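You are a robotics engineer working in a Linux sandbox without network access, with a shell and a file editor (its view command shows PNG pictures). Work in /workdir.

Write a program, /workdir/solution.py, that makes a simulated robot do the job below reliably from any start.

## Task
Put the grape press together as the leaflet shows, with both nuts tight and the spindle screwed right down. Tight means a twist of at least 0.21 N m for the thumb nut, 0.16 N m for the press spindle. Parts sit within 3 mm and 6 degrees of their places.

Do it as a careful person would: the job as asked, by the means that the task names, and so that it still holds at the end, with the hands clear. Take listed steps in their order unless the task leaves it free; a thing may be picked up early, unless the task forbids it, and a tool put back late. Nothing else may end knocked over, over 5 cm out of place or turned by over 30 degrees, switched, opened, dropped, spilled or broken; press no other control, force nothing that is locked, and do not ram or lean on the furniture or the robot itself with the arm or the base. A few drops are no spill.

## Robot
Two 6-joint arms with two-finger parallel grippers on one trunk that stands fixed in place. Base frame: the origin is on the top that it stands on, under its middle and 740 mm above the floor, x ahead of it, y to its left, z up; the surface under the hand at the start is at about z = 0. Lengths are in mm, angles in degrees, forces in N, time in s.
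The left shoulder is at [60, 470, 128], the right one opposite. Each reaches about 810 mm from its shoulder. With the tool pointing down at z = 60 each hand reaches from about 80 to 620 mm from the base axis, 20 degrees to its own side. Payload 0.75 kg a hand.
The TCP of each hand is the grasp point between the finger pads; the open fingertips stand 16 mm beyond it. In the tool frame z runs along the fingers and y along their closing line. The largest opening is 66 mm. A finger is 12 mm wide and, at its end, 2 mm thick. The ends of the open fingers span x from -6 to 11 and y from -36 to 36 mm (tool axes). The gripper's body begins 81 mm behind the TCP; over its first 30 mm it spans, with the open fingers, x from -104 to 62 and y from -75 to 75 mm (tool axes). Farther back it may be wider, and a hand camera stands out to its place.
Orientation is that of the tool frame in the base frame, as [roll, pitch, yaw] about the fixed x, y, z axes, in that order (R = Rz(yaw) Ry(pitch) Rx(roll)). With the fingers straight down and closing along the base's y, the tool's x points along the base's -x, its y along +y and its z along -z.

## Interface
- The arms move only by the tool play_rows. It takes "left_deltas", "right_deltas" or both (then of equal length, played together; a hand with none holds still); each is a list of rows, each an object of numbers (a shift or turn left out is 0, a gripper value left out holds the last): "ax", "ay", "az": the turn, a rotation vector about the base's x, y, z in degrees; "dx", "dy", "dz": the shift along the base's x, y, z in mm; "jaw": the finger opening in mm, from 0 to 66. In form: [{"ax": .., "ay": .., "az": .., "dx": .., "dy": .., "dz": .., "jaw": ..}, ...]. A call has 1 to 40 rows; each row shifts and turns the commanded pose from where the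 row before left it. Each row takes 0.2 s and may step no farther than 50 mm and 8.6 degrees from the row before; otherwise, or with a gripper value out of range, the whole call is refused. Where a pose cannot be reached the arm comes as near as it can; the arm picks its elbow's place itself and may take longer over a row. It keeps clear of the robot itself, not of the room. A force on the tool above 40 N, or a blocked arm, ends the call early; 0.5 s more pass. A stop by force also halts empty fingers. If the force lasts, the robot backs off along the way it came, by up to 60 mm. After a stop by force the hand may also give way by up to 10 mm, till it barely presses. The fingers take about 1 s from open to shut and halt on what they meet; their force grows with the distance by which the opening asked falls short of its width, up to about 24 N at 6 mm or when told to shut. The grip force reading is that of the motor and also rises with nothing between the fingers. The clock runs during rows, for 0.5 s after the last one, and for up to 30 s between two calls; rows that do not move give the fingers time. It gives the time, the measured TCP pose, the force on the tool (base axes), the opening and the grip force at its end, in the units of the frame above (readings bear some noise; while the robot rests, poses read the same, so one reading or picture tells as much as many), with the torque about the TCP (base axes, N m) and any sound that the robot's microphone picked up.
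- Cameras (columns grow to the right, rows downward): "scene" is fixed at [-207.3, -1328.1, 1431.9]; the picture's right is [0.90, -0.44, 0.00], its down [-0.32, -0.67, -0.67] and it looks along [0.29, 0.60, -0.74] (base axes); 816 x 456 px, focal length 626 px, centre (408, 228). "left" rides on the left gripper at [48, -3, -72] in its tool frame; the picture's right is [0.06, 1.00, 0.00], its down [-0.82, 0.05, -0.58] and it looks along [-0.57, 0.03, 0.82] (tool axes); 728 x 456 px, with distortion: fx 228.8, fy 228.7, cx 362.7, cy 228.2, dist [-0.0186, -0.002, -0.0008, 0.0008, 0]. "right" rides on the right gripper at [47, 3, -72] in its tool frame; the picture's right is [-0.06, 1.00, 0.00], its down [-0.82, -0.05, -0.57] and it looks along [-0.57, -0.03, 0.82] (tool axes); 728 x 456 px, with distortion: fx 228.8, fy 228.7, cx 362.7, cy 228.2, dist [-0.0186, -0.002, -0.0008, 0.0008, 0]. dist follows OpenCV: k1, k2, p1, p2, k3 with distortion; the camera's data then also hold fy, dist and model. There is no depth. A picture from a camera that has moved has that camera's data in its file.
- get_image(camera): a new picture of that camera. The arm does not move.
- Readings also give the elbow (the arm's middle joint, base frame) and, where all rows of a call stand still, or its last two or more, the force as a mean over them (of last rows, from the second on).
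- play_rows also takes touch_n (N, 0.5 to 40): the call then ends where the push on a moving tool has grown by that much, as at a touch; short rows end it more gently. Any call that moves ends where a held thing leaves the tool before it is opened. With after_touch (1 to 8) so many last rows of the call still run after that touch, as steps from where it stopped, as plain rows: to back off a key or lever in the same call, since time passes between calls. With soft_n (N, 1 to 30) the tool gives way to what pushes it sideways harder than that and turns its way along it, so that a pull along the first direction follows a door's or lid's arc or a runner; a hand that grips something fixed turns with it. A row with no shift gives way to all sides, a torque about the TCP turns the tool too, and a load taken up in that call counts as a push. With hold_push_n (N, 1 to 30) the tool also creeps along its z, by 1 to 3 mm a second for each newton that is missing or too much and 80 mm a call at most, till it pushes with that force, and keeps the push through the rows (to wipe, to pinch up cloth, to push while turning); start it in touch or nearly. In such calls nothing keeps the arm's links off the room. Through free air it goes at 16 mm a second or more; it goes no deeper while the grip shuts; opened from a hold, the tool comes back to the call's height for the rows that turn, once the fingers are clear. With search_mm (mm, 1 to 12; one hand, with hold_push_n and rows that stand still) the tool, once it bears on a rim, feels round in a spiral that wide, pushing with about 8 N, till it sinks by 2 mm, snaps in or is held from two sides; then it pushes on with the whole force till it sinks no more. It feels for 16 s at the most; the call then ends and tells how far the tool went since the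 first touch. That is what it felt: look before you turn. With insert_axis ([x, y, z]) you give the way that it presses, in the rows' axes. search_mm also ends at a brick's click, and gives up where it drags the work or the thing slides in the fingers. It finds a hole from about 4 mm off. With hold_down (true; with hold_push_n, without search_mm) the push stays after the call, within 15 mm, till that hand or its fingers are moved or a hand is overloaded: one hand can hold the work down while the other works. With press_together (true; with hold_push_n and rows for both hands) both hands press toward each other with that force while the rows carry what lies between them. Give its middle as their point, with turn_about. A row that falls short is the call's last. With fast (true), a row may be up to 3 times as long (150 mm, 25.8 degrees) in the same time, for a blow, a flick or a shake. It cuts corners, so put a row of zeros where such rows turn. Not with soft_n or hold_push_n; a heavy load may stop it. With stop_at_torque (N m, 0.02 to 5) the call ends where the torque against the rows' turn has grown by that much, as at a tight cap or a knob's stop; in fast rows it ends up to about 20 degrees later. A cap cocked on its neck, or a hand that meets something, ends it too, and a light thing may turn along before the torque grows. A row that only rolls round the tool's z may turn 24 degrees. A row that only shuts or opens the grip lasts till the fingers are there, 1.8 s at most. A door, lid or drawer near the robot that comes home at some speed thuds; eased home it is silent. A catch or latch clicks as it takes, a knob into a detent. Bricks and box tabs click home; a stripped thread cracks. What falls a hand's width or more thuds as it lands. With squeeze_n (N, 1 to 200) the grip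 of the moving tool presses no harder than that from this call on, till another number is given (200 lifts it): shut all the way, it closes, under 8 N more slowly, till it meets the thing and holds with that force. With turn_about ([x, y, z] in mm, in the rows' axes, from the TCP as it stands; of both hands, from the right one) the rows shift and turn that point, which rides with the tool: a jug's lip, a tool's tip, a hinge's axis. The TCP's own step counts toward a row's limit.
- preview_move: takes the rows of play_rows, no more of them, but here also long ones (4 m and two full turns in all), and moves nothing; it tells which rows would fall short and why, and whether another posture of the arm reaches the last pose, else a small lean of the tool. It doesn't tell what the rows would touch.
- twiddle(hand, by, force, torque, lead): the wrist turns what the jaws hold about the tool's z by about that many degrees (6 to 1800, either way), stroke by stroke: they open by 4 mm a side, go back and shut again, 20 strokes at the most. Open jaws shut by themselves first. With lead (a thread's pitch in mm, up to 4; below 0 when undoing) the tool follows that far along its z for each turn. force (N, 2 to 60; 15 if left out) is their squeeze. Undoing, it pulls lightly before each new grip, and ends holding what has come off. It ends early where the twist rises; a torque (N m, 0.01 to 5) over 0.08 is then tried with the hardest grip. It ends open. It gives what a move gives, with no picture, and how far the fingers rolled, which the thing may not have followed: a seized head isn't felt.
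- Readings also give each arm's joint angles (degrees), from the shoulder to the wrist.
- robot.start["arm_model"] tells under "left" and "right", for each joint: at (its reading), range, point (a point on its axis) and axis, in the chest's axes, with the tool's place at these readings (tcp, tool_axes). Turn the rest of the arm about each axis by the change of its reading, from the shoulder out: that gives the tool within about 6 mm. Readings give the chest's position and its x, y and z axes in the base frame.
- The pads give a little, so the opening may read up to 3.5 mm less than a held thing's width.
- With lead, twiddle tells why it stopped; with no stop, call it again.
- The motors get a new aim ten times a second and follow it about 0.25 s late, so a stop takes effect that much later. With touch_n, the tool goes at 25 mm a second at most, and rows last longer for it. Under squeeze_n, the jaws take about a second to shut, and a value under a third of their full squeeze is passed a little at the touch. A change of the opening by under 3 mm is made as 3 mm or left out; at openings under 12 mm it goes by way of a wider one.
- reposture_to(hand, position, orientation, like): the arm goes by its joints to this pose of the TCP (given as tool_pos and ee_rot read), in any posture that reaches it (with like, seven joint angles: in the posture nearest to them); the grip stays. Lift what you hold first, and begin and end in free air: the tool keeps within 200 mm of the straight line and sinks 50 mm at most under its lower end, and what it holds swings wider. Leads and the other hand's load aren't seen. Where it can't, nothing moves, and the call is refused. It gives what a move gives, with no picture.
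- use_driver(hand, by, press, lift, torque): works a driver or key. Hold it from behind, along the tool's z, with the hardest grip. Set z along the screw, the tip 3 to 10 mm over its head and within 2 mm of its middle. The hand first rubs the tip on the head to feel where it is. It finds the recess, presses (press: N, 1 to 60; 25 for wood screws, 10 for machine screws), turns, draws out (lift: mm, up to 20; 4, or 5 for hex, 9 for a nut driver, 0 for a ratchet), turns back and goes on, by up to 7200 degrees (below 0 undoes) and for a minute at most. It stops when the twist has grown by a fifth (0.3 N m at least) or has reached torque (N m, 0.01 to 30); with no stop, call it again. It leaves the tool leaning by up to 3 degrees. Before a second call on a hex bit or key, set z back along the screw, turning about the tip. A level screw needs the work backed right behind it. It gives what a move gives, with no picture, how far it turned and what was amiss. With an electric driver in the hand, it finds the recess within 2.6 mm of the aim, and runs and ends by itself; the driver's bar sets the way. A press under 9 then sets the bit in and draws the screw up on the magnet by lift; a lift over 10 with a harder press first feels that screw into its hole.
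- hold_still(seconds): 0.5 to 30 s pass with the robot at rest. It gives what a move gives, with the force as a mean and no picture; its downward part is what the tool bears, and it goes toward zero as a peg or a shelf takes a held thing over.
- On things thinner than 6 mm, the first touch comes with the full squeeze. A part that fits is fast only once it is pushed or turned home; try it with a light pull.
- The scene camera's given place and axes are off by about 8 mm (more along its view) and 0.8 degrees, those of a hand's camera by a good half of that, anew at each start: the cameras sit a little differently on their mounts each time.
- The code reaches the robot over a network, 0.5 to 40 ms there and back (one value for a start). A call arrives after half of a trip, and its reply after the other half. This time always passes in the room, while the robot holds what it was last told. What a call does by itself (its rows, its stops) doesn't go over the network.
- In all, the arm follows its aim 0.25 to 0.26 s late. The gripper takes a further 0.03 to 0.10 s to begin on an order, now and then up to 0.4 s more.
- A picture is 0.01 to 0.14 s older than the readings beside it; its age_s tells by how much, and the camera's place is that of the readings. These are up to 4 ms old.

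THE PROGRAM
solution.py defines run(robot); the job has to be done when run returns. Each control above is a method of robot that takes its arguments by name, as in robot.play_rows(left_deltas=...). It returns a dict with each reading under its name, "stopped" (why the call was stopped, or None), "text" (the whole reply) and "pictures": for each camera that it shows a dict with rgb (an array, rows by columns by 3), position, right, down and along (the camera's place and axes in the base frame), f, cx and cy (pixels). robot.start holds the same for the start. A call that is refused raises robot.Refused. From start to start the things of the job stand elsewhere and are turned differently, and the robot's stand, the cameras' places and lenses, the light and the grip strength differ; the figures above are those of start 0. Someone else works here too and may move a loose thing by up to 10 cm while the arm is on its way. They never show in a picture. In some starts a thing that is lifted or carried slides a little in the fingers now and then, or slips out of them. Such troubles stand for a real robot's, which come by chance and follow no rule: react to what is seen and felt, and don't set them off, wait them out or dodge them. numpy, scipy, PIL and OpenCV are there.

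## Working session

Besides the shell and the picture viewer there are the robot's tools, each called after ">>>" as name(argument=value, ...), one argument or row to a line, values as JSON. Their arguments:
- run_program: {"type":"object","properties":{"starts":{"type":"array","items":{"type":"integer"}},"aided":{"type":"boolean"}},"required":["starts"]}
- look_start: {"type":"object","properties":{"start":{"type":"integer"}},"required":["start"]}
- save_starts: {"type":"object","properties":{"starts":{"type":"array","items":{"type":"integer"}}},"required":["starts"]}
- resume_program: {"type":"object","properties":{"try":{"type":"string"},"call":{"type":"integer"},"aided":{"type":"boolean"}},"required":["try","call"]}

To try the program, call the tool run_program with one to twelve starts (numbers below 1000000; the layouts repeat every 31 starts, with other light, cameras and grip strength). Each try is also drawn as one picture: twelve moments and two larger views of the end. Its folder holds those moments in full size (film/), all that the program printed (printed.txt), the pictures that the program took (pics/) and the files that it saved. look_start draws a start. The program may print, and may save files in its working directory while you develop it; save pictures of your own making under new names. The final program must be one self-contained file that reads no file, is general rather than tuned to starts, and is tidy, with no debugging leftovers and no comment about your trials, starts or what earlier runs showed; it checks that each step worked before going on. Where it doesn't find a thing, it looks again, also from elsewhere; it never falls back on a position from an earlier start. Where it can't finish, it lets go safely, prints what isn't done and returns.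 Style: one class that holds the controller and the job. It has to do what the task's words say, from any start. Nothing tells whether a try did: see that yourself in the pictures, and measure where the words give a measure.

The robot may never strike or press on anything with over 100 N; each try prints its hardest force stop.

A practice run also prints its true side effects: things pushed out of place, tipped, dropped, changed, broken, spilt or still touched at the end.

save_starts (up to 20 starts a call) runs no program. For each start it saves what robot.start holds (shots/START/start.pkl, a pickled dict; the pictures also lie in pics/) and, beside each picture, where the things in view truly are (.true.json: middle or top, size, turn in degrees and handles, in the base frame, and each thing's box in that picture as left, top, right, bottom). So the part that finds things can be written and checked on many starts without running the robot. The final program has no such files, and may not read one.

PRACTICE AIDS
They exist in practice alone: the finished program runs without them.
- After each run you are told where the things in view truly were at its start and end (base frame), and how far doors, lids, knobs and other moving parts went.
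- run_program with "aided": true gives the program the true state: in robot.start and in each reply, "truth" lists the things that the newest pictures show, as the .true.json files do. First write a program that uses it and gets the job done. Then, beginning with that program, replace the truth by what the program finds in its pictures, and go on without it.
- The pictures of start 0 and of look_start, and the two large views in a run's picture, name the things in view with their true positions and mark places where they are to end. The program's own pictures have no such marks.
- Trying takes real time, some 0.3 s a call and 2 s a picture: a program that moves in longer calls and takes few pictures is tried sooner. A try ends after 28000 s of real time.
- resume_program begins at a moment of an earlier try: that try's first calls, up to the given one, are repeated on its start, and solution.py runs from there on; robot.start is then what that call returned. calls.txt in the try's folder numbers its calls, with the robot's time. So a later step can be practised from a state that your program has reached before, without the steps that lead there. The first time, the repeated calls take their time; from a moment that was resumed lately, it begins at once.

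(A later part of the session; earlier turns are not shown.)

```bash
cd /workdir/src; cat d_see.py e_hand.py
```

```text
# ---------------------------------------------------------------- pictures

def finger_shadow(gap):
    """Sets of points in the tool frame whose hulls cover the fingers and their carriages in the hand camera's picture."""
    blade = [(9.5, -1, 18), (-8, -1, 18), (9.5, 4, 18), (16, 14, -9), (23, 25, -33), (-30, 2, -45), (-30, 5, -80), (0, 7, -66)]
    carriage = [(27, 12, -42), (27, 200, -42), (-20, 200, -80), (-30, 5, -80)]
    return [np.add(points, (0, gap / 2, 0)) * (1, side, 1) for points in (blade, carriage) for side in (-1, 1)]


def make_view(picture, camera, tool, gap):
    view = Record(pose=camera, eye=camera[:3, 3], image=cv2.GaussianBlur(picture["rgb"].astype(np.float32), (0, 0), 0.6),
                  focal=np.array([picture["f"], picture.get("fy", picture["f"])]),
                  centre=np.array([picture["cx"], picture["cy"]]), lens=picture.get("dist", np.zeros(5)))
    cover = np.zeros(view.image.shape[:2], np.uint8)
    for finger in finger_shadow(gap):
        local = carry(inverse(camera) @ tool, finger)
        pixels = local[:, :2] / np.maximum(local[:, 2:], 2) * view.focal + view.centre
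        cv2.fillConvexPoly(cover, cv2.convexHull(pixels.astype(np.int32)), 1)
    cover[[0, -1]] = cover[:, [0, -1]] = 1
    view.free = cv2.dilate(cover, np.ones((5, 5), np.uint8)) == 0
    return view


def project(view, points):
    local = (points - view.eye) @ view.pose[:3, :3]
    x, y = np.clip(np.moveaxis(local[..., :2] / np.maximum(local[..., 2:], 1e-3), -1, 0), -2.4, 2.4)
    k1, k2, p1, p2 = view.lens[:4]
    square = x * x + y * y
    radial = 1 + k1 * square + k2 * square ** 2
    return view.centre + view.focal * np.stack([x * radial + 2 * p1 * x * y + p2 * (square + 2 * x * x),
                                                y * radial + 2 * p2 * x * y + p1 * (square + 2 * y * y)], -1)


def sample(image, pixels, smooth=cv2.INTER_LINEAR):
    return cv2.remap(image, pixels.astype(np.float32), None, smooth, borderMode=cv2.BORDER_REPLICATE)


def cell(view, pixels):
    """The row and column of each pixel, or of the nearest one in the picture."""
    return tuple(np.moveaxis(np.clip(pixels[..., ::-1].round(), 0, np.array(view.free.shape) - 1).astype(int), -1, 0))


def in_sight(view, pixels):
    return view.free[cell(view, pixels)]


def seek_edges(view, edges, radius):
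    """Looks across each edge for a step in colour; gives its pixel, the direction of search and the step's sign (0: none)."""
    pixels = project(view, edges[:, :3])
    along = project(view, edges[:, :3] + 0.2 * edges[:, 3:]) - pixels
    along /= length(along)[:, None] + 1e-9
    across = along[:, ::-1] * (-1, 1)
    steps = np.arange(-radius - 1, radius + 1.1, 0.5)
    track = pixels[:, None] + steps[:, None] * across[:, None]
    colour = sum(sample(view.image, track + k * along[:, None], cv2.INTER_CUBIC) for k in (-1, 0, 1)) / 3
    change = colour[:, 2:] - colour[:, :-2]
    slope = length(change)
    before, middle, after = slope[:, :-2], slope[:, 1:-1], slope[:, 2:]
    strength = middle / np.sqrt(colour[:, 2:-2].mean(2).clip(0) / 100 + 0.2)
    appeal = np.sqrt(strength) * ((middle >= before) & (middle > after)) * np.exp(-(steps[2:-2] / radius) ** 2)
    best = np.arange(len(edges)), appeal.argmax(1)
    curve = np.minimum(before - 2 * middle + after, -1e-6)[best]
    found = pixels + (steps[2:-2][best[1]] + np.clip(0.25 * (before - after)[best] / curve, -0.5, 0.5))[:, None] * across
    real = (appeal[best] > 0) & (strength[best] > 4) & in_sight(view, found)
    return found, across, real * np.sign(change[:, 1:-1][best].sum(1))


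def fit(view, own, guess, spread, others=(), start=None, radii=(7, 5, 3.5, 2.5, 2)):
    """Lays a shape's edges on the picture. spread is the doubt in the guess, as a twist in the shape's frame."""
    pose, stiffness = guess if start is None else start, np.diag(1 / np.square(spread))
    nudges = np.array([frame(step[:3], step[3:]) for step in np.eye(7, 6, -1) * 0.01])
    for radius in radii:
        if radius in (radii[0], radii[-2]):
            whole = visible_edges(own, carry(inverse(pose), view.eye))
            edges = whole[in_sight(view, project(view, carry(pose, whole[:, :3])))]
            if len(edges) and len(others):
                edges = edges[~hidden(view.eye, carry(pose, edges[:, :3]), others)]
            if len(edges) < 10:
                return NO_FIT
        found, across, sign = seek_edges(view, moved(pose, edges), radius)
        scale = max(0.45, radius / 5)
        for _ in range(3):
            misses = ((project(view, carry(pose @ nudges, edges[:, :3])) - found) * across).sum(-1)
            miss, slopes = misses[0], (misses[1:] - misses[0]) / 0.01
            weights = np.abs(sign) / (scale ** 2 + miss ** 2) * min(0.2, 20 / len(edges))
            weighted = slopes * weights
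            weighted -= np.outer(weighted @ sign, weights * sign) / (weights.sum() + 11)   # blur may swell what is bright
            information = weighted @ slopes.T
            step = -np.linalg.solve(information + stiffness, weighted @ miss + stiffness @ twist(inverse(guess) @ pose))
            pose = pose @ frame(step[:3], step[3:])
    return Record(pose=pose, match=np.mean(np.abs(sign) * np.exp(-(miss / 0.8) ** 2)), share=len(edges) / len(whole),
                  information=information, frame=pose, doubt=np.linalg.inv(information + stiffness))


NO_FIT = Record(pose=None, match=0.0, share=0.0)
LOOSE = (40, 40, 30, 6, 6, 10)
PLAN_STEP = 3.0
PLAN = np.stack(np.meshgrid(np.arange(-110, 780, PLAN_STEP), np.arange(-780, 790, PLAN_STEP), indexing="ij"), -1)


def covered(view, solids):
    """The pixels in which the solids show."""
    cover = np.zeros(view.free.shape, np.uint8)
    for pose, half, bore in solids:
        rim = circle(1, 1)[:, :3] if bore is not None else np.array(list(product((-1, 1), (-1, 1), (1,))))
        corners = np.vstack([rim, -rim]) * (half + 2)
        points = carry(pose, (corners + np.linspace(0, 1, 5)[:, None, None, None] * (corners[:, None] - corners)).reshape(-1, 3))
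        points = points[(points - view.eye) @ view.pose[:3, 2] > 0.35 * length(points - view.eye)]
        if len(points):
            cv2.fillConvexPoly(cover, cv2.convexHull(project(view, points).astype(np.int32)), 1)
    return cover > 0


def grain(image):
    """The slope of a picture as complex numbers of doubled angle, so that an edge reads alike from both sides."""
    slope = np.atleast_3d(cv2.Sobel(image, -1, 1, 0) + 1j * cv2.Sobel(image, -1, 0, 1)) / 8
    return (slope ** 2).sum(2)


def plan_view(view, height, others):
    """The picture laid on a level plane: each spot's tints and grain, and whether it is seen."""
    pixels = project(view, np.dstack([PLAN, np.full(PLAN.shape[:2], height)]))
    seen = in_sight(view, pixels) & (length(PLAN - view.eye[:2]) < 1.7 * (view.eye[2] - height))
    if seen.sum() < 200:
        return None
    rows, columns = (np.flatnonzero(seen.any(axis)) for axis in (1, 0))
    window = slice(rows[0], rows[-1] + 1), slice(columns[0], columns[-1] + 1)
    pixels, seen = pixels[window], seen[window]
    colour = sample(view.image, pixels) + 4
    tints = colour[seen] / colour[seen].mean(1, keepdims=True)
    colour /= np.median(tints[np.ptp(tints, axis=1) <= np.median(np.ptp(tints, axis=1))], axis=0)
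    red, green, blue = np.moveaxis(colour, -1, 0)
    reddish = np.clip((1 - green / red - 0.42) / 0.12, 0, 1)
    coloured = np.clip((1 - blue / red - 0.11) / 0.1, 0, 1)
    ground = cv2.morphologyEx(cv2.blur(red * seen, (3, 3)), cv2.MORPH_CLOSE, np.ones((17, 17), np.uint8)) + 1
    slope = grain(np.log(colour))
    return dict(spots=PLAN[window], seen=seen * (1 - sample(covered(view, others).astype(np.float32), pixels)),
                red=reddish, warm=coloured * (1 - reddish), coloured=coloured, grain=slope / (np.abs(slope) + 0.003),
                dark=np.clip((1 - red / ground - 0.12) / 0.4, 0, 1) * (1 - coloured),
                pale=np.clip((red / np.median(red[seen]) - 1.15) / 0.2, 0, 1) * (1 - coloured))


def likely_places(view, own, count, others=()):
    """Poses on the table at which the shape's patch of colour and its outline best match the picture."""
    tint, height, patch = own.patch
    plan = plan_view(view, height, others)
    if plan is None:
        return []

    def mean(layer, weights, total=None):
        weights = (weights / (total or weights.sum())).astype(np.float32)
        return cv2.filter2D((layer * plan["seen"]).astype(np.float32), -1, weights, borderType=cv2.BORDER_CONSTANT)

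    reach = int(max(length(pose[:2, 3]) + length(half[:2]) for pose, half, _ in patch) / PLAN_STEP) + 8
    grid = np.mgrid[-reach:reach + 1, -reach:reach + 1, 0:1].reshape(3, -1).T * PLAN_STEP
    yaws = np.arange(-own.period / 2, own.period / 2, 180 / reach) if own.period else [0.0]
    scores = []
    for yaw in yaws:
        figure, body = (gaps(carry(shift(z=z) @ about(2, -yaw), grid), solids).reshape(2 * reach + 1, -1)
                        for z, solids in ((0, patch), (height - 2, own.solids)))
        inner, outer, rim = figure < -1, (figure > 3) & (figure < 13), grain(np.clip(0.5 - body / PLAN_STEP, 0, 1))
        seen = mean(1, inner)
        score = mean(plan[tint], inner) - 0.5 * mean(plan[tint if tint in ("dark", "pale") else "coloured"], outer)
        score += sum(mean(part(plan["grain"]), part(rim), np.abs(rim).sum()) for part in (np.real, np.imag))
        scores.append(score / np.maximum(seen, 0.8) * (seen > 0.4) * (mean(plan[tint], inner) > 0.3))
    scores, places = np.array(scores), []
    while len(places) < count and scores.max() > 0.7:
        turn, row, column = np.unravel_index(scores.argmax(), scores.shape)
        spot = plan["spots"][row, column]
        place = shift(*spot) @ about(2, yaws[turn])
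        places += [place] * fits_in(own, place, others)
        alike = np.abs(wrapped(np.subtract(yaws, yaws[turn]), own.period or 360)) < 40
        scores[alike[:, None, None] & (length(plan["spots"] - spot) < 20)] = 0
    return places


def left_edge(views):
    """The y of the table's left edge, the longest line along x out there; 0 if none shows."""
    lines, seen = np.zeros((2, PLAN.shape[1]))
    for plan in filter(None, (plan_view(view, 0, ROBOT) for view in views)):
        first = np.searchsorted(PLAN[0, :, 1], plan["spots"][0, 0, 1])
        columns, plain = slice(first, first + plan["seen"].shape[1]), 1 - cv2.dilate(plan["red"], np.ones((7, 7)))
        lines[columns] += (plan["grain"].real * plan["seen"] * plain).sum(0)
        seen[columns] += plan["seen"].sum(0)
    shares = lines / (seen + 30) * (PLAN[0, :, 1] > 500)
    return PLAN[0, shares.argmax(), 1] * (shares.max() > 0.2)


def edge_distances(view, known):
    """For each of eight directions, each pixel's distance from an edge that the known shape does not explain."""
    image, explained = cv2.GaussianBlur(view.image, (0, 0), 0.8), np.zeros(view.free.shape, np.uint8)
    for pixel in project(view, visible_edges(known, view.eye)[:, :3]):
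        cv2.circle(explained, pixel.round().astype(int).tolist(), 2, 1, -1)
    edges, angle = (cv2.Canny(image.astype(np.uint8), 16, 32) > 0) & view.free & (explained == 0), np.angle(grain(image))
    return np.array([cv2.distanceTransform(1 - np.uint8(edges & (np.cos(angle - way * np.pi / 4) > 0.8)), cv2.DIST_L2, 3)
                     for way in range(8)])


def fallen(own, last, solids, random, count=40000):
    """Poses in which a shape may have come down from its last one: straight below, or any way up on what is around."""
    body = random.choice(skin(own.solids)[:, :3], 60)
    grid = np.mgrid[-270:270:3, -270:270:3, 0:1].reshape(3, -1).T + last[:3, 3] * (1, 1, 0)
    skyline = np.zeros(len(grid))
    for pose, half, bore in solids:
        under = gaps(grid + (0, 0, pose[2, 3]), [(pose, half, bore)]) < -2
        skyline = np.maximum(skyline, under * (pose[2, 3] + np.abs(pose[2, :3]) @ half))
    poses = np.tile(np.eye(4), (count, 1, 1))
    poses[:, :3, :3] = Rotation.from_quat(random.normal(size=(count, 4))).as_matrix()
    poses[:, :2, 3] = last[:2, 3] + random.normal(size=(count, 2)) * 55 - carry(poses, body).mean(1)[:, :2]
    points = carry(poses, body)
    cells = np.clip((points[..., :2] - grid[0, :2]) / 3 + 0.5, 0, 179).astype(int) @ (180, 1)
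    poses[:, 2, 3] = (skyline[cells] - points[..., 2]).max(1)
    return np.vstack([poses, [shift(z=-drop) @ last for drop in range(0, 150, 2)]])


def climb(views, own, poses, random):
    """Shifts the best of many poses till the shape's edges meet those of the views; gives a few that differ."""
    centre = shift(*own.edges[:, :3].mean(0))
    edges = random.choice(np.vstack([visible_edges(own, 200 * np.array(eye)) for eye in product((-1, 1), repeat=3)]), 50)

    def scores(trials, blur):
        total = 0
        for view in views:
            pixels = project(view, carry(trials, edges[:, :3]))
            x, y = np.moveaxis(project(view, carry(trials, edges[:, :3] + edges[:, 3:])) - pixels, -1, 0)
            way = np.round(np.arctan2(x, -y) * 8 / np.pi).astype(int) % 8
            total += np.exp(-view.distances[(way, *cell(view, pixels))] / blur).mean(-1)
        return total

    for count, blur in ((500, 9), (300, 7), (200, 5), (140, 4), (100, 3), (80, 2.5), (60, 2), (60, 1.5)):
        poses = poses[np.argsort(-scores(poses, blur))[:count]]
        steps = [frame(step[:3], 1.4 * step[3:]) for step in random.normal(size=(24, 6)) * blur * np.linspace(0, 0.8, 24)[:, None]]
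        trials = poses[:, None] @ centre @ steps @ inverse(centre)
        poses = trials[np.arange(count), scores(trials, blur).argmax(1)]
    chosen = []
    for pose in poses[np.argsort(-scores(poses, blur))]:
        if all(length((pose @ centre - other @ centre)[:3, 3]) > 8 for other in chosen):
            chosen.append(pose)
    return chosen[:6]


def best_fit(view, own, guess, spread, tries, others=(), pivot=np.eye(4), enough=0.72):
    """Fits from the guess and from poses scattered round it; gives the best match.

    spread is a twist in the frame pivot, which is given in the shape's frame."""
    own, guess = joined([(own, inverse(pivot))]), guess @ pivot
    random, best = np.random.default_rng(0), NO_FIT
    for attempt in range(tries):
        offset = random.normal(size=6) * np.minimum(spread, (5, 5, 5, 3, 3, 3)) * min(attempt / 3, 1)
        result = fit(view, own, guess, spread, others, start=guess @ frame(offset[:3], offset[3:]))
        best = max(best, result, key=merit)
        if best.match > enough:
            break
    if best is not NO_FIT:
        best.pose = best.pose @ inverse(pivot)
    return best


def merit(result):
    return result.match * min(result.share / 0.5, 1)


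def doubt_at(pose, result):
    """The covariance of a fit, as that of a twist in the frame of this pose."""
    relative = inverse(pose) @ result.frame
    levers = np.array([twist(relative @ frame(step[:3], step[3:]) @ inverse(relative)) for step in 0.01 * np.eye(6)]) / 0.01
    return levers.T @ result.doubt @ levers + np.diag(np.square([0.1] * 3 + [0.05] * 3))


def fused(part, base, part_again, base_again, eye):
    """The poses of a part and its base from one view, bettered by how the two stand to each other in a second view.

    The second view is from the eye, and farther off: it tells little about the part's turn and distance."""
    news = twist(inverse(part.pose) @ base.pose @ inverse(base_again.pose) @ part_again.pose)
    doubts = [doubt_at(part.pose, part), doubt_at(part.pose, base)]
    ray = np.r_[carry(inverse(part_again.pose), eye), 0, 0, 0] / 40
    vague = np.outer(ray, ray) + np.diag(np.square([0.4] * 3 + [4] * 3))
    weighed = np.linalg.solve(sum(doubts) + doubt_at(part_again.pose, part_again) + doubt_at(part_again.pose, base_again) + vague, news)
    own, other = (part.pose @ frame(step[:3], step[3:]) for step in (doubts[0] @ weighed, -doubts[1] @ weighed))
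    return own, other @ inverse(part.pose) @ base.pose


def right_way_round(views, pan):
    """The pan's ring looks alike after each twelfth of a turn; this gives the turn that also suits its posts and spout."""
    results = [[fit(view, PAN, pan @ about(2, turn), (3, 3, 3, 1, 1, 1), radii=(4, 2.5, 2)) for turn in range(0, 360, 30)]
               for view in views]
    return 30 * np.sum([[(result.match - 0.45) * result.share for result in row] for row in results], axis=0).argmax()


def sighting(view, result):
    """A fit as the thing's pose in the camera frame, with the matrix that weighs a miss of it."""
    seen = inverse(view.pose) @ result.pose
    wobble = np.array([twist(inverse(seen) @ frame(w[:3], w[3:]) @ seen) for w in np.diag([0.5] * 3 + [0.1] * 3)])
    doubt = np.linalg.inv(result.information + 1e-4 * np.eye(6)) + wobble.T @ wobble
    return seen, np.linalg.cholesky(np.linalg.inv(doubt)).T


# ---------------------------------------------------------------- the hand and its grasps
# Balls are rows of a centre and a radius.

PAD, TIPS = np.array([3.5, 0, 10]), np.array([2.5, 0, 16])   # the middle of the pads and of their ends, in the tool frame
CAMERA, WIDE = np.array([48, 0, -72]), 66.0
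FINGER_SECTIONS = np.array([(-70, -22, 22, 9, 28), (-45, -30, 28, 6, 25), (-20, -15, 17, 3, 16), (0, -7, 12.5, 1, 8),
                            (16, -2, 9.5, 0, 2.2)])   # at each z: from x, to x, from y, to y
BODY = np.array([(x, y, -92, 13) for x in (-17, 17) for y in range(-68, 69, 17)]
                + [(x, y, -104, 21) for x in (-50, -72, -94) for y in (-12, 12)]
                + [(52, 0, -86, 17), (62, 0, -108, 24), (-45, 0, -135, 32), (0, 0, -135, 45), (0, 0, -190, 42)], float)
FOREARM_BALLS = np.array([(x, 0, 0, 36) for x in range(0, 300, 40)], float)
ROBOT = [drum(52, (0, 900))] + [drum(radius, (0, top), shift(60, side * 470))
                                for side in (-1, 1) for radius, top in ((118, 45), (92, 120), (82, 165))]


@cache
def hand_balls(gap):
    """The hand, with a margin that grows toward the wrist."""
    balls = []
    for z in (16, 10, 3, -5, -14, -24, -35, -46, -58, -70):
        x0, x1, y0, y1 = (np.interp(z, FINGER_SECTIONS[:, 0], column) for column in FINGER_SECTIONS.T[1:])
        balls += [(x, side * (gap / 2 + y), z, 0)
                  for x, y, side in product(np.linspace(x0, x1, 2 + int((x1 - x0) / 14)), (y0, y1), (-1, 1))]
    balls = np.vstack([balls, BODY])
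    balls[:, 3] += np.clip(-0.05 * balls[:, 2], 0, 5)
    return balls


def hand_solids(gap):
    return [box((-115, 75), (-82, 82), (-190, -75))] + [
        box((x0, x1), (-gap / 2 - y, gap / 2 + y), z) for x0, x1, y, z in ((-30, 28, 28, (-75, -20)), (-15, 17, 16, (-20, 0)),
                                                                          (-7, 13, 8, (0, 16)))]


def skin(solids):
    """Balls of no radius along the solids' outer lines."""
    balls = []
    for pose, (x, y, z), bore in solids:
        edges = [circle(x, height)[::2] for height in np.linspace(-z, z, 2 + int(z / 7))] if bore is not None else [
            rectangle(x, y, -z)[::2], rectangle(x, y, z)[::2], uprights(x, y, (-z, z))[::4]]
        balls.append(carry(pose, np.vstack(edges)[:, :3]))
    return np.pad(np.vstack(balls), ((0, 0), (0, 1)))


def room(poses, balls, solids, table=True):
    """For each pose, how far the balls that ride on it are from the solids and from the table."""
    points = carry(poses, balls[:, :3])
    nearest = gaps(points.reshape(-1, 3), solids).reshape(points.shape[:-1])
    return ((np.minimum(nearest, points[..., 2]) if table else nearest) - balls[:, 3]).min(-1)


def fits_in(own, pose, others):
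    """Whether a shape can be at this pose among the other solids, given how roughly they are known."""
    return bool(room(pose, skin(own.solids), [*others, *ROBOT], table=False) > -9)


def grasp(point, width, yaw=0, lean=0, roll=0, cost=0.0):
    """The pads' middle at a point of a part, with the hand leaning about the closing line and rolled across it."""
    return Record(pose=shift(*point) @ pointing(yaw, lean) @ about(0, roll) @ shift(*-PAD), width=width, lean=lean,
                  cost=cost + abs(lean) / 20 + (lean < 0) * 0.3)


def leaning(x, y, tips, width, leans, yaw=0, cost=0.0):
    """Grasps whose fingertips reach down to the height tips."""
    return [grasp((x, y, tips + 6 * (np.cos(np.radians(lean)) + np.sin(np.radians(abs(lean))))), width, yaw, lean, cost=cost)
            for lean in leans]


LEANS = (0, 10, 20, 30, 42, -12, -24, -36, -46)
MAKESHIFT = 7   # the cost of a grasp that holds a part too loosely to fit it, and only serves to move it out of a corner
STAVE.grasps = (leaning(0, 0, 71, 12, LEANS[:8]) + leaning(0, 0, 78, 12, (0, 10), cost=1.5)
                + leaning(0, 0, 73, 28, LEANS[:8], 90, cost=1.0) + leaning(0, 0, 68, 12, (48, 60, -48, -60), cost=1.0)
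                + leaning(0, -4, 68, 28, (48, 60), 90, cost=1.0) + leaning(0, 4, 68, 28, (-48, -60), 90, cost=1.0))
DRAIN.grasps = leaning(0, 0, 16, 17, LEANS)
PLATE.grasps = leaning(0, 0, 60, 34, LEANS)
HOOP.grasps = leaning(0, 74.6, 9.5, 19, LEANS) + leaning(0, -74.6, 9.5, 19, LEANS)
BEAM.grasps = leaning(0, 0, 4, 32, (*LEANS, 25, 36))
BEAM.grasps += [hold for yaw in (30, 60, 120, 150) for hold in leaning(0, 0, 20, 28, LEANS[:4], yaw, MAKESHIFT)]
NUT.grasps = leaning(0, 0, 4, 30, LEANS) + leaning(0, 0, 4, 30, (3, 6), cost=3)
# The spindle is taken by its bar. The grasps on its shank serve to move it out of a corner.
SPINDLE.grasps = [grasp((0, -26, BAR_HEIGHT), 9, yaw, lean, side * roll, cost=(yaw < 0) * 0.7)
                  for yaw, lean, roll, side in product((90, -90), (0, 20, -20), (52, 66, 90, 115, 128), (-1, 1))
                  if lean <= 0 or roll <= 90]
SPINDLE.grasps += [grasp((0, 0, 38), 11.5, 0, side * lean, roll)
                   for (lean, roll), side in product([*product((90, 112), (0, -20, 20, -38, 38)), (130, -25), (130, 25), (142, 0)], (-1, 1))]
# Threads: the heights at which a part begins to screw and is down; the fingertips' height on it, with its slack; the width at
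# which it is turned; how far the fingers open and lift between strokes; and the twist in N m at which it is tight.
NUT.thread = Record(start=176, seat=NUT_SEAT, pitch=1.25, turns=6, grip=6.8, slack=1.8, width=30, opening=40, lift=0, tight=0.21)
SPINDLE.thread = Record(start=139.5, seat=SPINDLE_SEAT, pitch=2.0, turns=7, grip=65, slack=4, width=26, opening=45, lift=24, tight=0.16)


def camera_on(target, distance, turn):
    """The tool pose with this turn from which the camera sees the target well above the fingers."""
    return shift(*(target - carry(turn, CAMERA + distance * np.array([-0.12, 0, 1])))) @ turn


def symmetries(own):
    """The turns that leave a shape as it was."""
    turns = [about(2, turn) for turn in range(0, 360, own.period or 15)]
    return turns + [turn @ shift(z=90) @ about(0, 180) for turn in turns if own is STAVE]


def target(base, seat, depth):
    """A place for a part: its seat on a base (None: the table) and how deep it enters there."""
    return Record(base=base, seat=seat, depth=depth)


def seat_of(place):
    return place.seat if place.base is None else place.base.pose @ place.seat


# Views of the pan for the calibration: swing, lean and roll of the hand, and the camera's distance.
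PAN_VIEWS = ((0, 15, 0, 330), (-40, 25, 60, 330), (0, 15, 120, 310), (0, 35, 0, 360), (40, 25, -60, 330), (0, 15, -120, 310),
             (0, 0, -20, 290), (60, 25, 0, 340), (-60, 25, 20, 340), (0, 10, 75, 300), (0, 10, -75, 300), (0, 25, 0, 420))


Setback = RuntimeError   # a step went wrong; it may be tried again
MOST_TRIES = 12   # in a row that bring no progress


def rest_of(own):
    """The pose in which a shape is put down on the table."""
    return SPINDLE_REST if own is SPINDLE else np.eye(4)


def looks_of(own):
    """The ways in which a loose shape may lie on the table."""
    return LYING_STAVES if own is STAVE else [LYING_SPINDLE] if own is SPINDLE else [own]


STOCK = (("right", "rack", RACK), ("left", "rack", RACK), ("left", "hoop", HOOP), ("left", "beam", BEAM),
         ("left", "thumb nut", NUT), ("left", "thumb nut", NUT), ("right", "pressing plate", PLATE),
         ("right", "block", BLOCK), ("right", "spindle", SPINDLE), ("right", "drain board", DRAIN))
```

```bash
cd /workdir/src; cat f_move.py g_look.py
```

```text
class Assembler:
    """Drives both arms, keeps track of the things on the table and does the job."""

    def __init__(self, robot):
        self.robot, self.random = robot, np.random.default_rng(1)
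        self.things, self.pan, self.wanted, self.wall = [], None, list(STOCK), 590
        self.unknown = [box((100, 800), (-700, 700), (0, 195)), box((640, 900), (-450, 450), (0, 270))]   # yet to be seen
        self.arms = {side: Record(side=side, outward=np.sign(pose[1, 3]), calibration=np.zeros(21), lead=LEAD.copy(),
                                  aim=None, sure=False, held=None, grip=None, parked=False, watching=False, shots=[])
                     for side, pose in SHOULDER.items()}
        self.sense(robot.start)
        for arm in self.arms.values():
            picture = robot.start["pictures"][arm.side]
            camera = frame(picture["position"])
            camera[:3, :3] = Rotation.from_matrix(np.c_[picture["right"], picture["down"], picture["along"]]).as_matrix()
            arm.mount = inverse(links(arm.side, arm.joints)[2]) @ camera

    # ------------------------------------------------------------ moving

    def sense(self, reply):
        for side, arm in self.arms.items():
            reading = frame(reply[f"{side}_tool_pos"])
            reading[:3, :3] = Rotation.from_euler("xyz", reply[f"{side}_ee_rot"], degrees=True).as_matrix()
            arm.joints, arm.gap, arm.torque = solve(side, reading), reply[f"{side}_finger_gap"], reply[f"{side}_ft_torque"]
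        return reply

    def tool(self, arm, joints=None):
        return true_links(arm.side, arm.joints if joints is None else joints, arm.calibration)[2]

    def posture(self, arm, tool, give=0.0, point=PAD):
        """The joints that put the tool at this pose, or None. To reach it, it may lean by give about its point."""
        spot = carry(tool, point)
        outward = shift(*spot) @ about(2, heading(spot - SHOULDER[arm.side][:3, 3]))
        for lean in np.linspace(0, give, int(np.ceil(give / 2)) + 1):
            joints = solve(arm.side, shift(*-arm.calibration[12:15]) @ outward @ about(1, -lean) @ inverse(outward) @ tool)
            joints -= joint_errors(joints, arm.calibration)
            if joint_room(arm.side, joints) >= 0:
                return joints
        return None

    def reaching(self, arm, tool, give=0.0, point=PAD):
        if (joints := self.posture(arm, tool, give, point)) is None:
            raise Setback("a place is out of reach")
        return joints

    def other(self, arm):
        return self.arms["left" if arm.side == "right" else "right"]

    def laden(self, arm):
        return arm.held is not None and arm.held.name not in ("stave", "thumb nut")

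    def leads(self, arm, joints):
        return arm.lead + (LEAD_PER_MM + self.laden(arm) * LOAD_PER_MM) * apart(links(arm.side, joints)[2], SHOULDER[arm.side])

    def idle_aim(self, arm, joints):
        """The aim that leaves the arm at rest at these joints."""
        return np.clip(joints + self.leads(arm, joints).mean(0), JOINT_LOW[arm.side] - 0.5, JOINT_HIGH[arm.side] + 0.5)

    def take_aim(self, arm):
        """Makes the commanded pose known again, by commanding the one that the arm is in. For free air only."""
        aim = self.idle_aim(arm, arm.joints)
        pose = links(arm.side, aim)[2]
        try:
            self.sense(self.robot.reposture_to(hand=arm.side, position=pose[:3, 3].tolist(), orientation=Rotation.from_matrix(
                pose[:3, :3]).as_euler("xyz", degrees=True).tolist()))
        except self.robot.Refused:
            arm.aim = aim if arm.aim is None else arm.aim
        else:
            arm.aim, arm.sure = aim, True

    def send(self, arm, aims, jaw=None, **options):
        """Commands the jaw if it is given, then the joints to these aims, one a row; tells whether the rows ran to their end."""
        rows, command = [] if jaw is None else [{"jaw": float(jaw)}], links(arm.side, arm.aim)[2]
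        for aim in aims:
            more, command = rows_between(command, links(arm.side, aim)[2])
            rows += more
        arm.aim = solve(arm.side, command)
        for first in range(0, len(rows), 40):
            reply = self.sense(self.robot.play_rows(**{f"{arm.side}_deltas": rows[first:first + 40]}, **options))
            if reply["stopped"] or "out of reach" in reply["text"]:
                arm.aim, arm.sure = arm.joints.copy(), False
                return False
        return True

    def play(self, arm, path, learn=False, rest=False, **options):
        """Takes the joints along a path. Each joint's aim leads it by its friction and by its sag.

        With learn the leads are bettered by how far the joints fall short; with rest the arm is kept from creeping on."""
        resting, aims, way = arm.joints.copy(), [arm.aim], np.zeros(6)
        for joints in path:
            go, (back, on) = np.abs(joints - resting) > SMALLEST_TURN, self.leads(arm, joints)
            way[go], resting[go] = np.sign(joints - resting)[go], joints[go]
            aims.append(np.where(go, joints + np.where(way > 0, on, back), aims[-1]))
        ran = self.send(arm, aims[1:] + rest * [aims[-1], aims[-1], self.idle_aim(arm, resting)], **options)
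        if ran and learn:
            lesson = np.array([way < 0, way > 0]) * np.clip(resting - arm.joints, -1, 1)
            arm.lead = LEAD + np.clip(0.9 * (arm.lead - LEAD) + 0.45 * lesson, -1.5, 1.5)
        return ran

    def relax(self, arm):
        """Stops pressing on what the hand touches."""
        self.send(arm, [self.idle_aim(arm, arm.joints)])

    def paced(self, arm, start, goal, step):
        """The shares of a way, one for each row, at so many mm a row, with a gentle start and end."""
        tools = links(arm.side, np.linspace(start, goal, 9))[2]
        moves = twist(inverse(tools[:-1]) @ tools[1:])
        count = int(np.ceil(max(length(moves[:, :3]).sum() / step, length(moves[:, 3:]).sum() / 7, 1)))
        if count < 3:
            return np.linspace(0, 1, count + 1)[1:]
        return np.r_[np.linspace(0.5 / count, 1 - 0.5 / count, count), 1 - 0.12 / count, 1]

    def glide(self, arm, goal, step=12.0, rest=False):
        """Moves the tool in a straight line to these joints."""
        ends = links(arm.side, [arm.joints, goal])[2]
        return self.play(arm, [solve(arm.side, between(*ends, share)) for share in self.paced(arm, arm.joints, goal, step)], rest=rest)

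    def spare_wrist(self, arm, joints, point, slack):
        """The joints, but with wrist joints left alone that are within slack, since they move in jerks.

        The first three joints make up for it at the tool's point."""
        spared = np.where((np.abs(joints - arm.joints) < slack) & (np.arange(6) > 2), arm.joints, joints)
        for _ in range(3):
            spots = carry(self.tool(arm, spared + 0.01 * np.eye(4, 6, -1)), point)
            spared[:3] += np.linalg.solve((spots[1:] - spots[0]).T / 0.01, carry(self.tool(arm, joints), point) - spots[0])
        return spared if joint_room(arm.side, spared) > -0.6 else joints

    def settle(self, arm, joints, tolerance=1.5, point=PAD):
        for _ in range(4):
            goal = self.spare_wrist(arm, joints, point, 1.0)
            if (goal[3:] == arm.joints[3:]).all() and length(
                    carry(self.tool(arm, goal), point) - carry(self.tool(arm), point)) < tolerance:
                break
            self.play(arm, [goal], learn=True)

    def set_jaw(self, arm, opening, **options):
        if abs(opening - arm.gap) > 2:
            self.sense(self.robot.play_rows(**{f"{arm.side}_deltas": [{"jaw": float(opening)}]}, **options))

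    # ------------------------------------------------------------ keeping clear

    def solids(self, without=()):
        things = [thing for thing in self.things if not thing.lost or thing.name in ("pan", "rack")]
        return [solid for thing in things if all(thing is not other for other in without) for solid in placed(thing.pose, thing.shape.solids)]

    def obstacles(self, arm, without=()):
        """All but the table that the arm has to keep clear of."""
        return self.solids([*without, arm.held]) + ROBOT + self.unknown + [box((-400, 1200), (self.wall, 1000), (0, 1200))]

    def other_arm(self, arm):
        other = self.other(arm)
        elbow, _, tool = true_links(other.side, other.joints, other.calibration)
        return [box((-40, 340), (-40, 40), (-40, 40), elbow)] + placed(tool, hand_solids(other.gap))

    def clearance(self, arm, joints, solids):
        elbow, _, tool = true_links(arm.side, joints, arm.calibration)
        balls = hand_balls(round(arm.gap))
        if arm.held:
            balls = np.vstack([balls, skin(placed(arm.grip, arm.held.shape.solids))])
        return np.minimum(room(tool, balls, solids), room(elbow, FOREARM_BALLS, solids))

    def route(self, arm, goal):
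        """Postures through which the arm gets to these joints with room to spare, or None."""
        solids, start = self.obstacles(arm) + self.other_arm(arm), arm.joints
        ends = self.tool(arm, np.array([start, goal]))[:, :3, 3]
        spare = self.clearance(arm, np.array([start, goal]), solids) - 1.5
        checked = {}

        def free(a, b, margin):
            if (key := (a.tobytes(), b.tobytes(), margin)) not in checked:
                path = np.linspace(a, b, len(self.paced(arm, a, b, 14)) * 3 // 2 + 2)
                away = length(self.tool(arm, path)[:, None, :3, 3] - ends)
                needed = np.minimum((spare + margin / 120 * away).min(1), margin)
                checked[key] = all((self.clearance(arm, path[k::4], solids) >= needed[k::4]).all() for k in (2, 0, 1, 3)
                                   if k < len(path))
            return checked[key]

        def raised(joints, angle):
            return np.clip(joints + angle * np.array([0, -1, 0, 0, 0.5, 0]), JOINT_LOW[arm.side], JOINT_HIGH[arm.side])

        def ways_up(joints):
            yield []
            for angle in (6, 12, 20, 30, 42):
                yield [raised(joints, angle)]
                if (above := self.posture(arm, shift(z=7 * angle) @ self.tool(arm, joints), 2 * angle)) is not None:
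                    yield [above]

        ways = sorted(product(enumerate(ways_up(start)), enumerate(ways_up(goal))), key=lambda way: way[0][0] + way[1][0])
        plain = [up + down for (_, up), (_, down) in ways]
        odd = [[raised(joints + self.random.normal(size=6) * (6, 6, 12, 0, 10, 15), self.random.uniform(0, 35))
                for joints in (start, goal)] for _ in range(150)]
        for detours, margin in product((plain, odd), (24, 12)):
            for vias in detours:
                stops = [start, *vias, goal]
                legs = list(zip(stops, stops[1:]))
                if all(free(a, b, margin) for a, b in legs[::2] + legs[1::2]):
                    return stops
        return None

    def travel(self, arm, goal):
        """Goes through free air to these joints, after the other arm has made way.

        A stretched arm that starts fast reads a force that stops it, so it goes slowly with a load and after a stop."""
        if not (self.other(arm).parked or self.other(arm).watching or arm.watching):
            self.park(self.other(arm))
        slowest = 0.25 if self.laden(arm) or not arm.sure else 1
        if not arm.sure:
            self.take_aim(arm)
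        stops = self.route(arm, goal)
        if stops is None:
            raise Setback("no free way for the arm")
        arm.parked = False
        path = [a + share * (b - a) for a, b in zip(stops, stops[1:])
                for share in self.paced(arm, a, b, 32 * np.clip((a[2] - 15) / 50, slowest, 1))]
        if not self.play(arm, path, learn=True):
            raise Setback("the arm was stopped on its way")

    def park(self, arm):
        arm.parked = True
        try:
            self.travel(arm, self.posture(arm, shift(290, 420 * arm.outward, 300) @ pointing(-15 * arm.outward)))
        except Setback:
            arm.parked = False
            raise
        arm.parked = True

    # ------------------------------------------------------------ seeing

    def snap(self, arm):
        picture = self.robot.get_image(camera=arm.side)["pictures"][arm.side]
        return Record(arm=arm, picture=picture, joints=arm.joints, gap=arm.gap)

    def view(self, shot):
        arm, tool = shot.arm, self.tool(shot.arm, shot.joints)
        return make_view(shot.picture, tool @ arm.mount @ frame(arm.calibration[15:18], arm.calibration[18:]), tool, shot.gap)

    def vantage(self, arm, target, distance, swing=0, lean=0, roll=0):
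        """Joints from which the camera sees the target, as near to the asked side, lean and roll as can be."""
        facing = heading(np.subtract(target[:2], SHOULDER[arm.side][:2, 3])) + swing
        solids = self.obstacles(arm)
        trials = product((0, 10, -10, 20, -20, 32, -32, 44), (0, 45, -45, 90, -90), (0, 40, 80, 130))
        for more, turn, back in sorted(trials, key=lambda trial: np.abs(trial) @ (1, 0.2, 0.3)):
            joints = self.posture(arm, camera_on(target, distance + back, pointing(facing + turn, lean + more) @ about(2, roll)))
            if joints is not None and self.clearance(arm, joints, solids) > 25:
                return joints
        raise Setback("no place to look from")

    def look_at(self, arm, target, distance, **stance):
        self.travel(arm, self.vantage(arm, np.array(target, float), distance, **stance))
        if not arm.held:
            self.set_jaw(arm, WIDE)
        return self.snap(arm)

    def survey(self, arm, y):
        """Pictures of a strip of the table on this arm's side."""
        shots = []
        for x in (90, 260, 430, 590):
            with suppress(Setback):
                swing = -heading((x - 60, arm.outward * (y - 470)))
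                shots.append(self.look_at(arm, (x, arm.outward * y, 0), 400, swing=swing, lean=(x - 260) / 20))
        return shots

    def see_fingers(self, shots):
        """The best sighting of the fingertips in one arm's pictures, or None. Its camera may be far off along its view."""
        best, seen = Record(match=0.5), None
        for shot, along in product(shots, (0, 5, -5, 10, -10, 15, -15, 20, -20, 26, -26)):
            view = self.view(shot)
            view.free[:] = True
            guess = shift(*along * view.pose[:3, 2]) @ self.tool(shot.arm, shot.joints)
            result = best_fit(view, finger_shape(shot.gap), guess, (6, 6, 6, 0.3, 0.3, 0.3), 25, enough=0.9)
            if result.match > best.match:
                best, seen = result, (shot.arm.side, None, *sighting(view, result))
            if best.match > 0.9:
                break
        return seen

    def calibrate(self):
        """Works out how the arms and their cameras are truly bent, from the fingertips and from views of the pan."""
        mounts, pan = {side: arm.mount for side, arm in self.arms.items()}, None
        sightings = [seen for arm in self.arms.values() if (seen := self.see_fingers(arm.shots))]

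        def update():
            nonlocal pan
            calibrations, pan = calibrated(mounts, sightings)
            for side, arm in self.arms.items():
                arm.calibration = calibrations[side]

        def learn(shot, known):
            view = self.view(shot)
            guesses = [pan] if known else likely_places(view, PAN, 3 if pan is None else 1)
            if pan is not None:
                guesses = [shift(*guess[:3, 3]) @ level(shift(*-pan[:3, 3]) @ pan) for guess in guesses]
            result = max((best_fit(view, PAN, guess, LOOSE, 20) for guess in guesses), key=merit, default=NO_FIT)
            if result.match < 0.55 or result.share < 0.45:
                return False
            sightings.append((shot.arm.side, shot.joints, *sighting(view, result)))
            update()
            return True

        of_fingers, useful = len(sightings), []
        for arm in self.arms.values():
            good = []
            for swing, lean, roll, distance in PAN_VIEWS:
                with suppress(Setback):
                    middle = (340, -30) if pan is None else pan[:2, 3]
                    shot = self.look_at(arm, (*middle, RING_TOP), distance, swing=swing, lean=lean, roll=roll)
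                    good += [shot] * learn(shot, len(good) > 2)
                if len(good) == 8:
                    break
            if len(good) < 4:
                raise Setback("the pan was not found")
            useful += good
        if turn := right_way_round(map(self.view, useful), pan):
            pan = pan @ about(2, turn)
            sightings[of_fingers:] = [(shot.arm.side, shot.joints, *sighting(view, best_fit(view, PAN, pan, LOOSE, 6)))
                                      for shot in useful for view in [self.view(shot)]]
            update()
        self.pan = self.add("pan", PAN, pan)

    def add(self, name, own, pose, base=None):
        self.things.append(Record(name=name, shape=own, pose=pose, base=base, firm=base is not None, rest=np.eye(4),
                                  lost=False, tried=[]))
        return self.things[-1]

    def relocate(self, thing, pose):
        """Moves a thing in the mind, with all that stands on it."""
        change = pose @ inverse(thing.pose)
        for member in self.things:
            if member is thing or member.base is thing:
                member.pose = change @ member.pose

    def behold(self, view, thing, doubt=3.0, tries=4, others=()):
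        """Fits a thing that stands on the table, with all that is firm on it; gives the fit, or None if it is not seen."""
        members = [member for member in self.things if member is thing or member.base is thing and member.firm]
        own = joined([(member.shape, thing.rest @ inverse(thing.pose) @ member.pose) for member in members])
        ground = self.grounded(thing) @ inverse(thing.rest)
        tipping = 5.0 if thing.shape is SPINDLE or ground[2, 3] > 1 else max(0.7, doubt / 8)
        result = best_fit(view, own, ground, (doubt, doubt, max(2.5, doubt / 2), tipping, tipping, doubt / 2), tries,
                          self.solids(members) + list(others))
        plain = thing.shape is SPINDLE or thing is self.pan and result.share > 0.25   # steel and fitted parts show little edge
        if result.match < (0.43 if plain else 0.52) or result.share < (0.05 if thing is self.pan else 0.12):
            return None
        result.pose = result.pose @ thing.rest
        return result

    def observe(self, view, thing, doubt=3.0, tries=4):
        if result := self.behold(view, thing, doubt, tries):
            self.relocate(thing, result.pose)
        return result

    def stand_by(self, arm, place):
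        """Has the other hand's camera watch a place, and what it is on, from the side."""
        watcher, spot = self.other(arm), carry(seat_of(place), (0, 0, place.depth))
        middle = spot + (carry(place.base.pose, (0, 0, 70)) - spot) / 3
        facing, solids = heading(spot - SHOULDER[watcher.side][:3, 3]), self.obstacles(watcher) + self.other_arm(watcher)
        points = spot + 30 * np.array(list(product((-1, 1), repeat=3)))
        stances = []
        for swing, lean, distance in product(range(-75, 76, 15), (35, 45, 55, 65), (250, 290, 330)):
            tool = camera_on(middle, distance, pointing(facing + swing, lean))
            joints = self.posture(watcher, tool)
            if joints is not None and self.clearance(watcher, joints, solids) > 29:
                blind = hidden(carry(tool, CAMERA), points, self.other_arm(watcher)).mean()
                stances.append((100 * blind + abs(swing) / 6 + abs(lean - 55) / 3 + distance / 8, joints))
        watcher.watching = True
        for _, joints in sorted(stances, key=lambda stance: stance[0])[:4]:
            with suppress(Setback):
                return self.travel(watcher, joints)
        watcher.watching = False

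    def candidates(self, shots, own, others, tries=3):
        results = [best_fit(view, own, guess, (15, 15, 3, 1, 1, 10), tries, others, enough=0.72 if tries < 10 else 0.9)
                   for view in map(self.view, shots) for guess in likely_places(view, own, 3, others)]
        chosen = []
        for result in sorted(results, key=merit, reverse=True):
            if merit(result) > 0.25 and all(apart(result.pose, other.pose) > 20 for other in chosen):
                chosen.append(result)
        return chosen

    def nearest_arm(self, pose):
        return self.arms["left" if pose[1, 3] > 0 else "right"]

    def surveys(self, arm):
        """Sets of pictures of the whole table, strip by strip, from this arm's side on."""
        for side, y in product((arm, self.other(arm)), (330, 140, 520)):
            yield self.survey(side, y)

    def confirm(self, own, guess, others):
        """Looks closely at a shape that seems to be on the table; gives its pose if it is there."""
        distance = 240 + 0.6 * np.ptp(own.edges[:, :3], axis=0).max()
        with suppress(Setback):
            view = self.view(self.look_at(self.nearest_arm(guess), carry(guess, (0, 0, own.patch[1])), distance))
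            guesses = [guess] + [place for place in likely_places(view, own, 3, others) if apart(place, guess) < 60]
            result = max((best_fit(view, own, place, (10, 10, 3, 2, 2, 10), 5, others) for place in guesses), key=merit)
            enough = 0.6 if own is not LYING_SPINDLE else 0.38 if len(guesses) > 1 else 0.52   # steel shows little edge
            if merit(result) > enough and abs(result.pose[2, 3]) < 9 and fits_in(own, result.pose, others):
                return result.pose
        return None

    def find(self, arm, looks, outlooks, without=()):
        """Finds one of these shapes on the table, by sets of pictures and most likely on this arm's side; gives it and its pose."""
        others = self.solids(without)
        for shots in outlooks:
            found = [(merit(result) + 0.1 * (self.nearest_arm(result.pose) is arm), own, result.pose)
                     for own in looks for result in self.candidates(shots, own, others)]
            for _, own, guess in sorted(found, key=lambda item: -item[0])[:3]:
                if (pose := self.confirm(own, guess, others)) is not None:
                    return own, pose
        return None, None

    def find_stray(self, thing, shots):
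        """Finds a thing that fell and does not lie flat on the table; gives its shape and its pose."""
        views, near = list(map(self.view, shots)), [other for other in self.things if not other.lost and apart(other.pose, thing.pose) < 330]
        for view in views:
            for other in (other for other in near if other.base is None):
                self.observe(view, other)
            view.distances = edge_distances(view, joined([(other.shape, other.pose) for other in near or [self.pan]]))
        found, others = [], self.solids()
        holes = self.vacant(thing, self.slots() + self.pockets()) if thing.shape is STAVE else []
        guesses = [seat for seat in map(seat_of, holes) if apart(seat, thing.pose) < 50]
        for guess in guesses + climb(views, thing.shape, fallen(thing.shape, thing.pose, others, self.random), self.random):
            results = sorted((best_fit(view, thing.shape, guess, (3, 3, 3, 4, 4, 4), 5, others) for view in views), key=merit)
            if results[-1] is not NO_FIT and self.vacant(thing, [target(None, results[-1].pose, 0)], -4):
                found.append((sum(map(merit, results[-2:])), results[-1].pose))
        score, pose = max(found, key=lambda item: item[0], default=(0, None))
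        return (thing.shape, pose) if score > 1.0 else (None, None)
```

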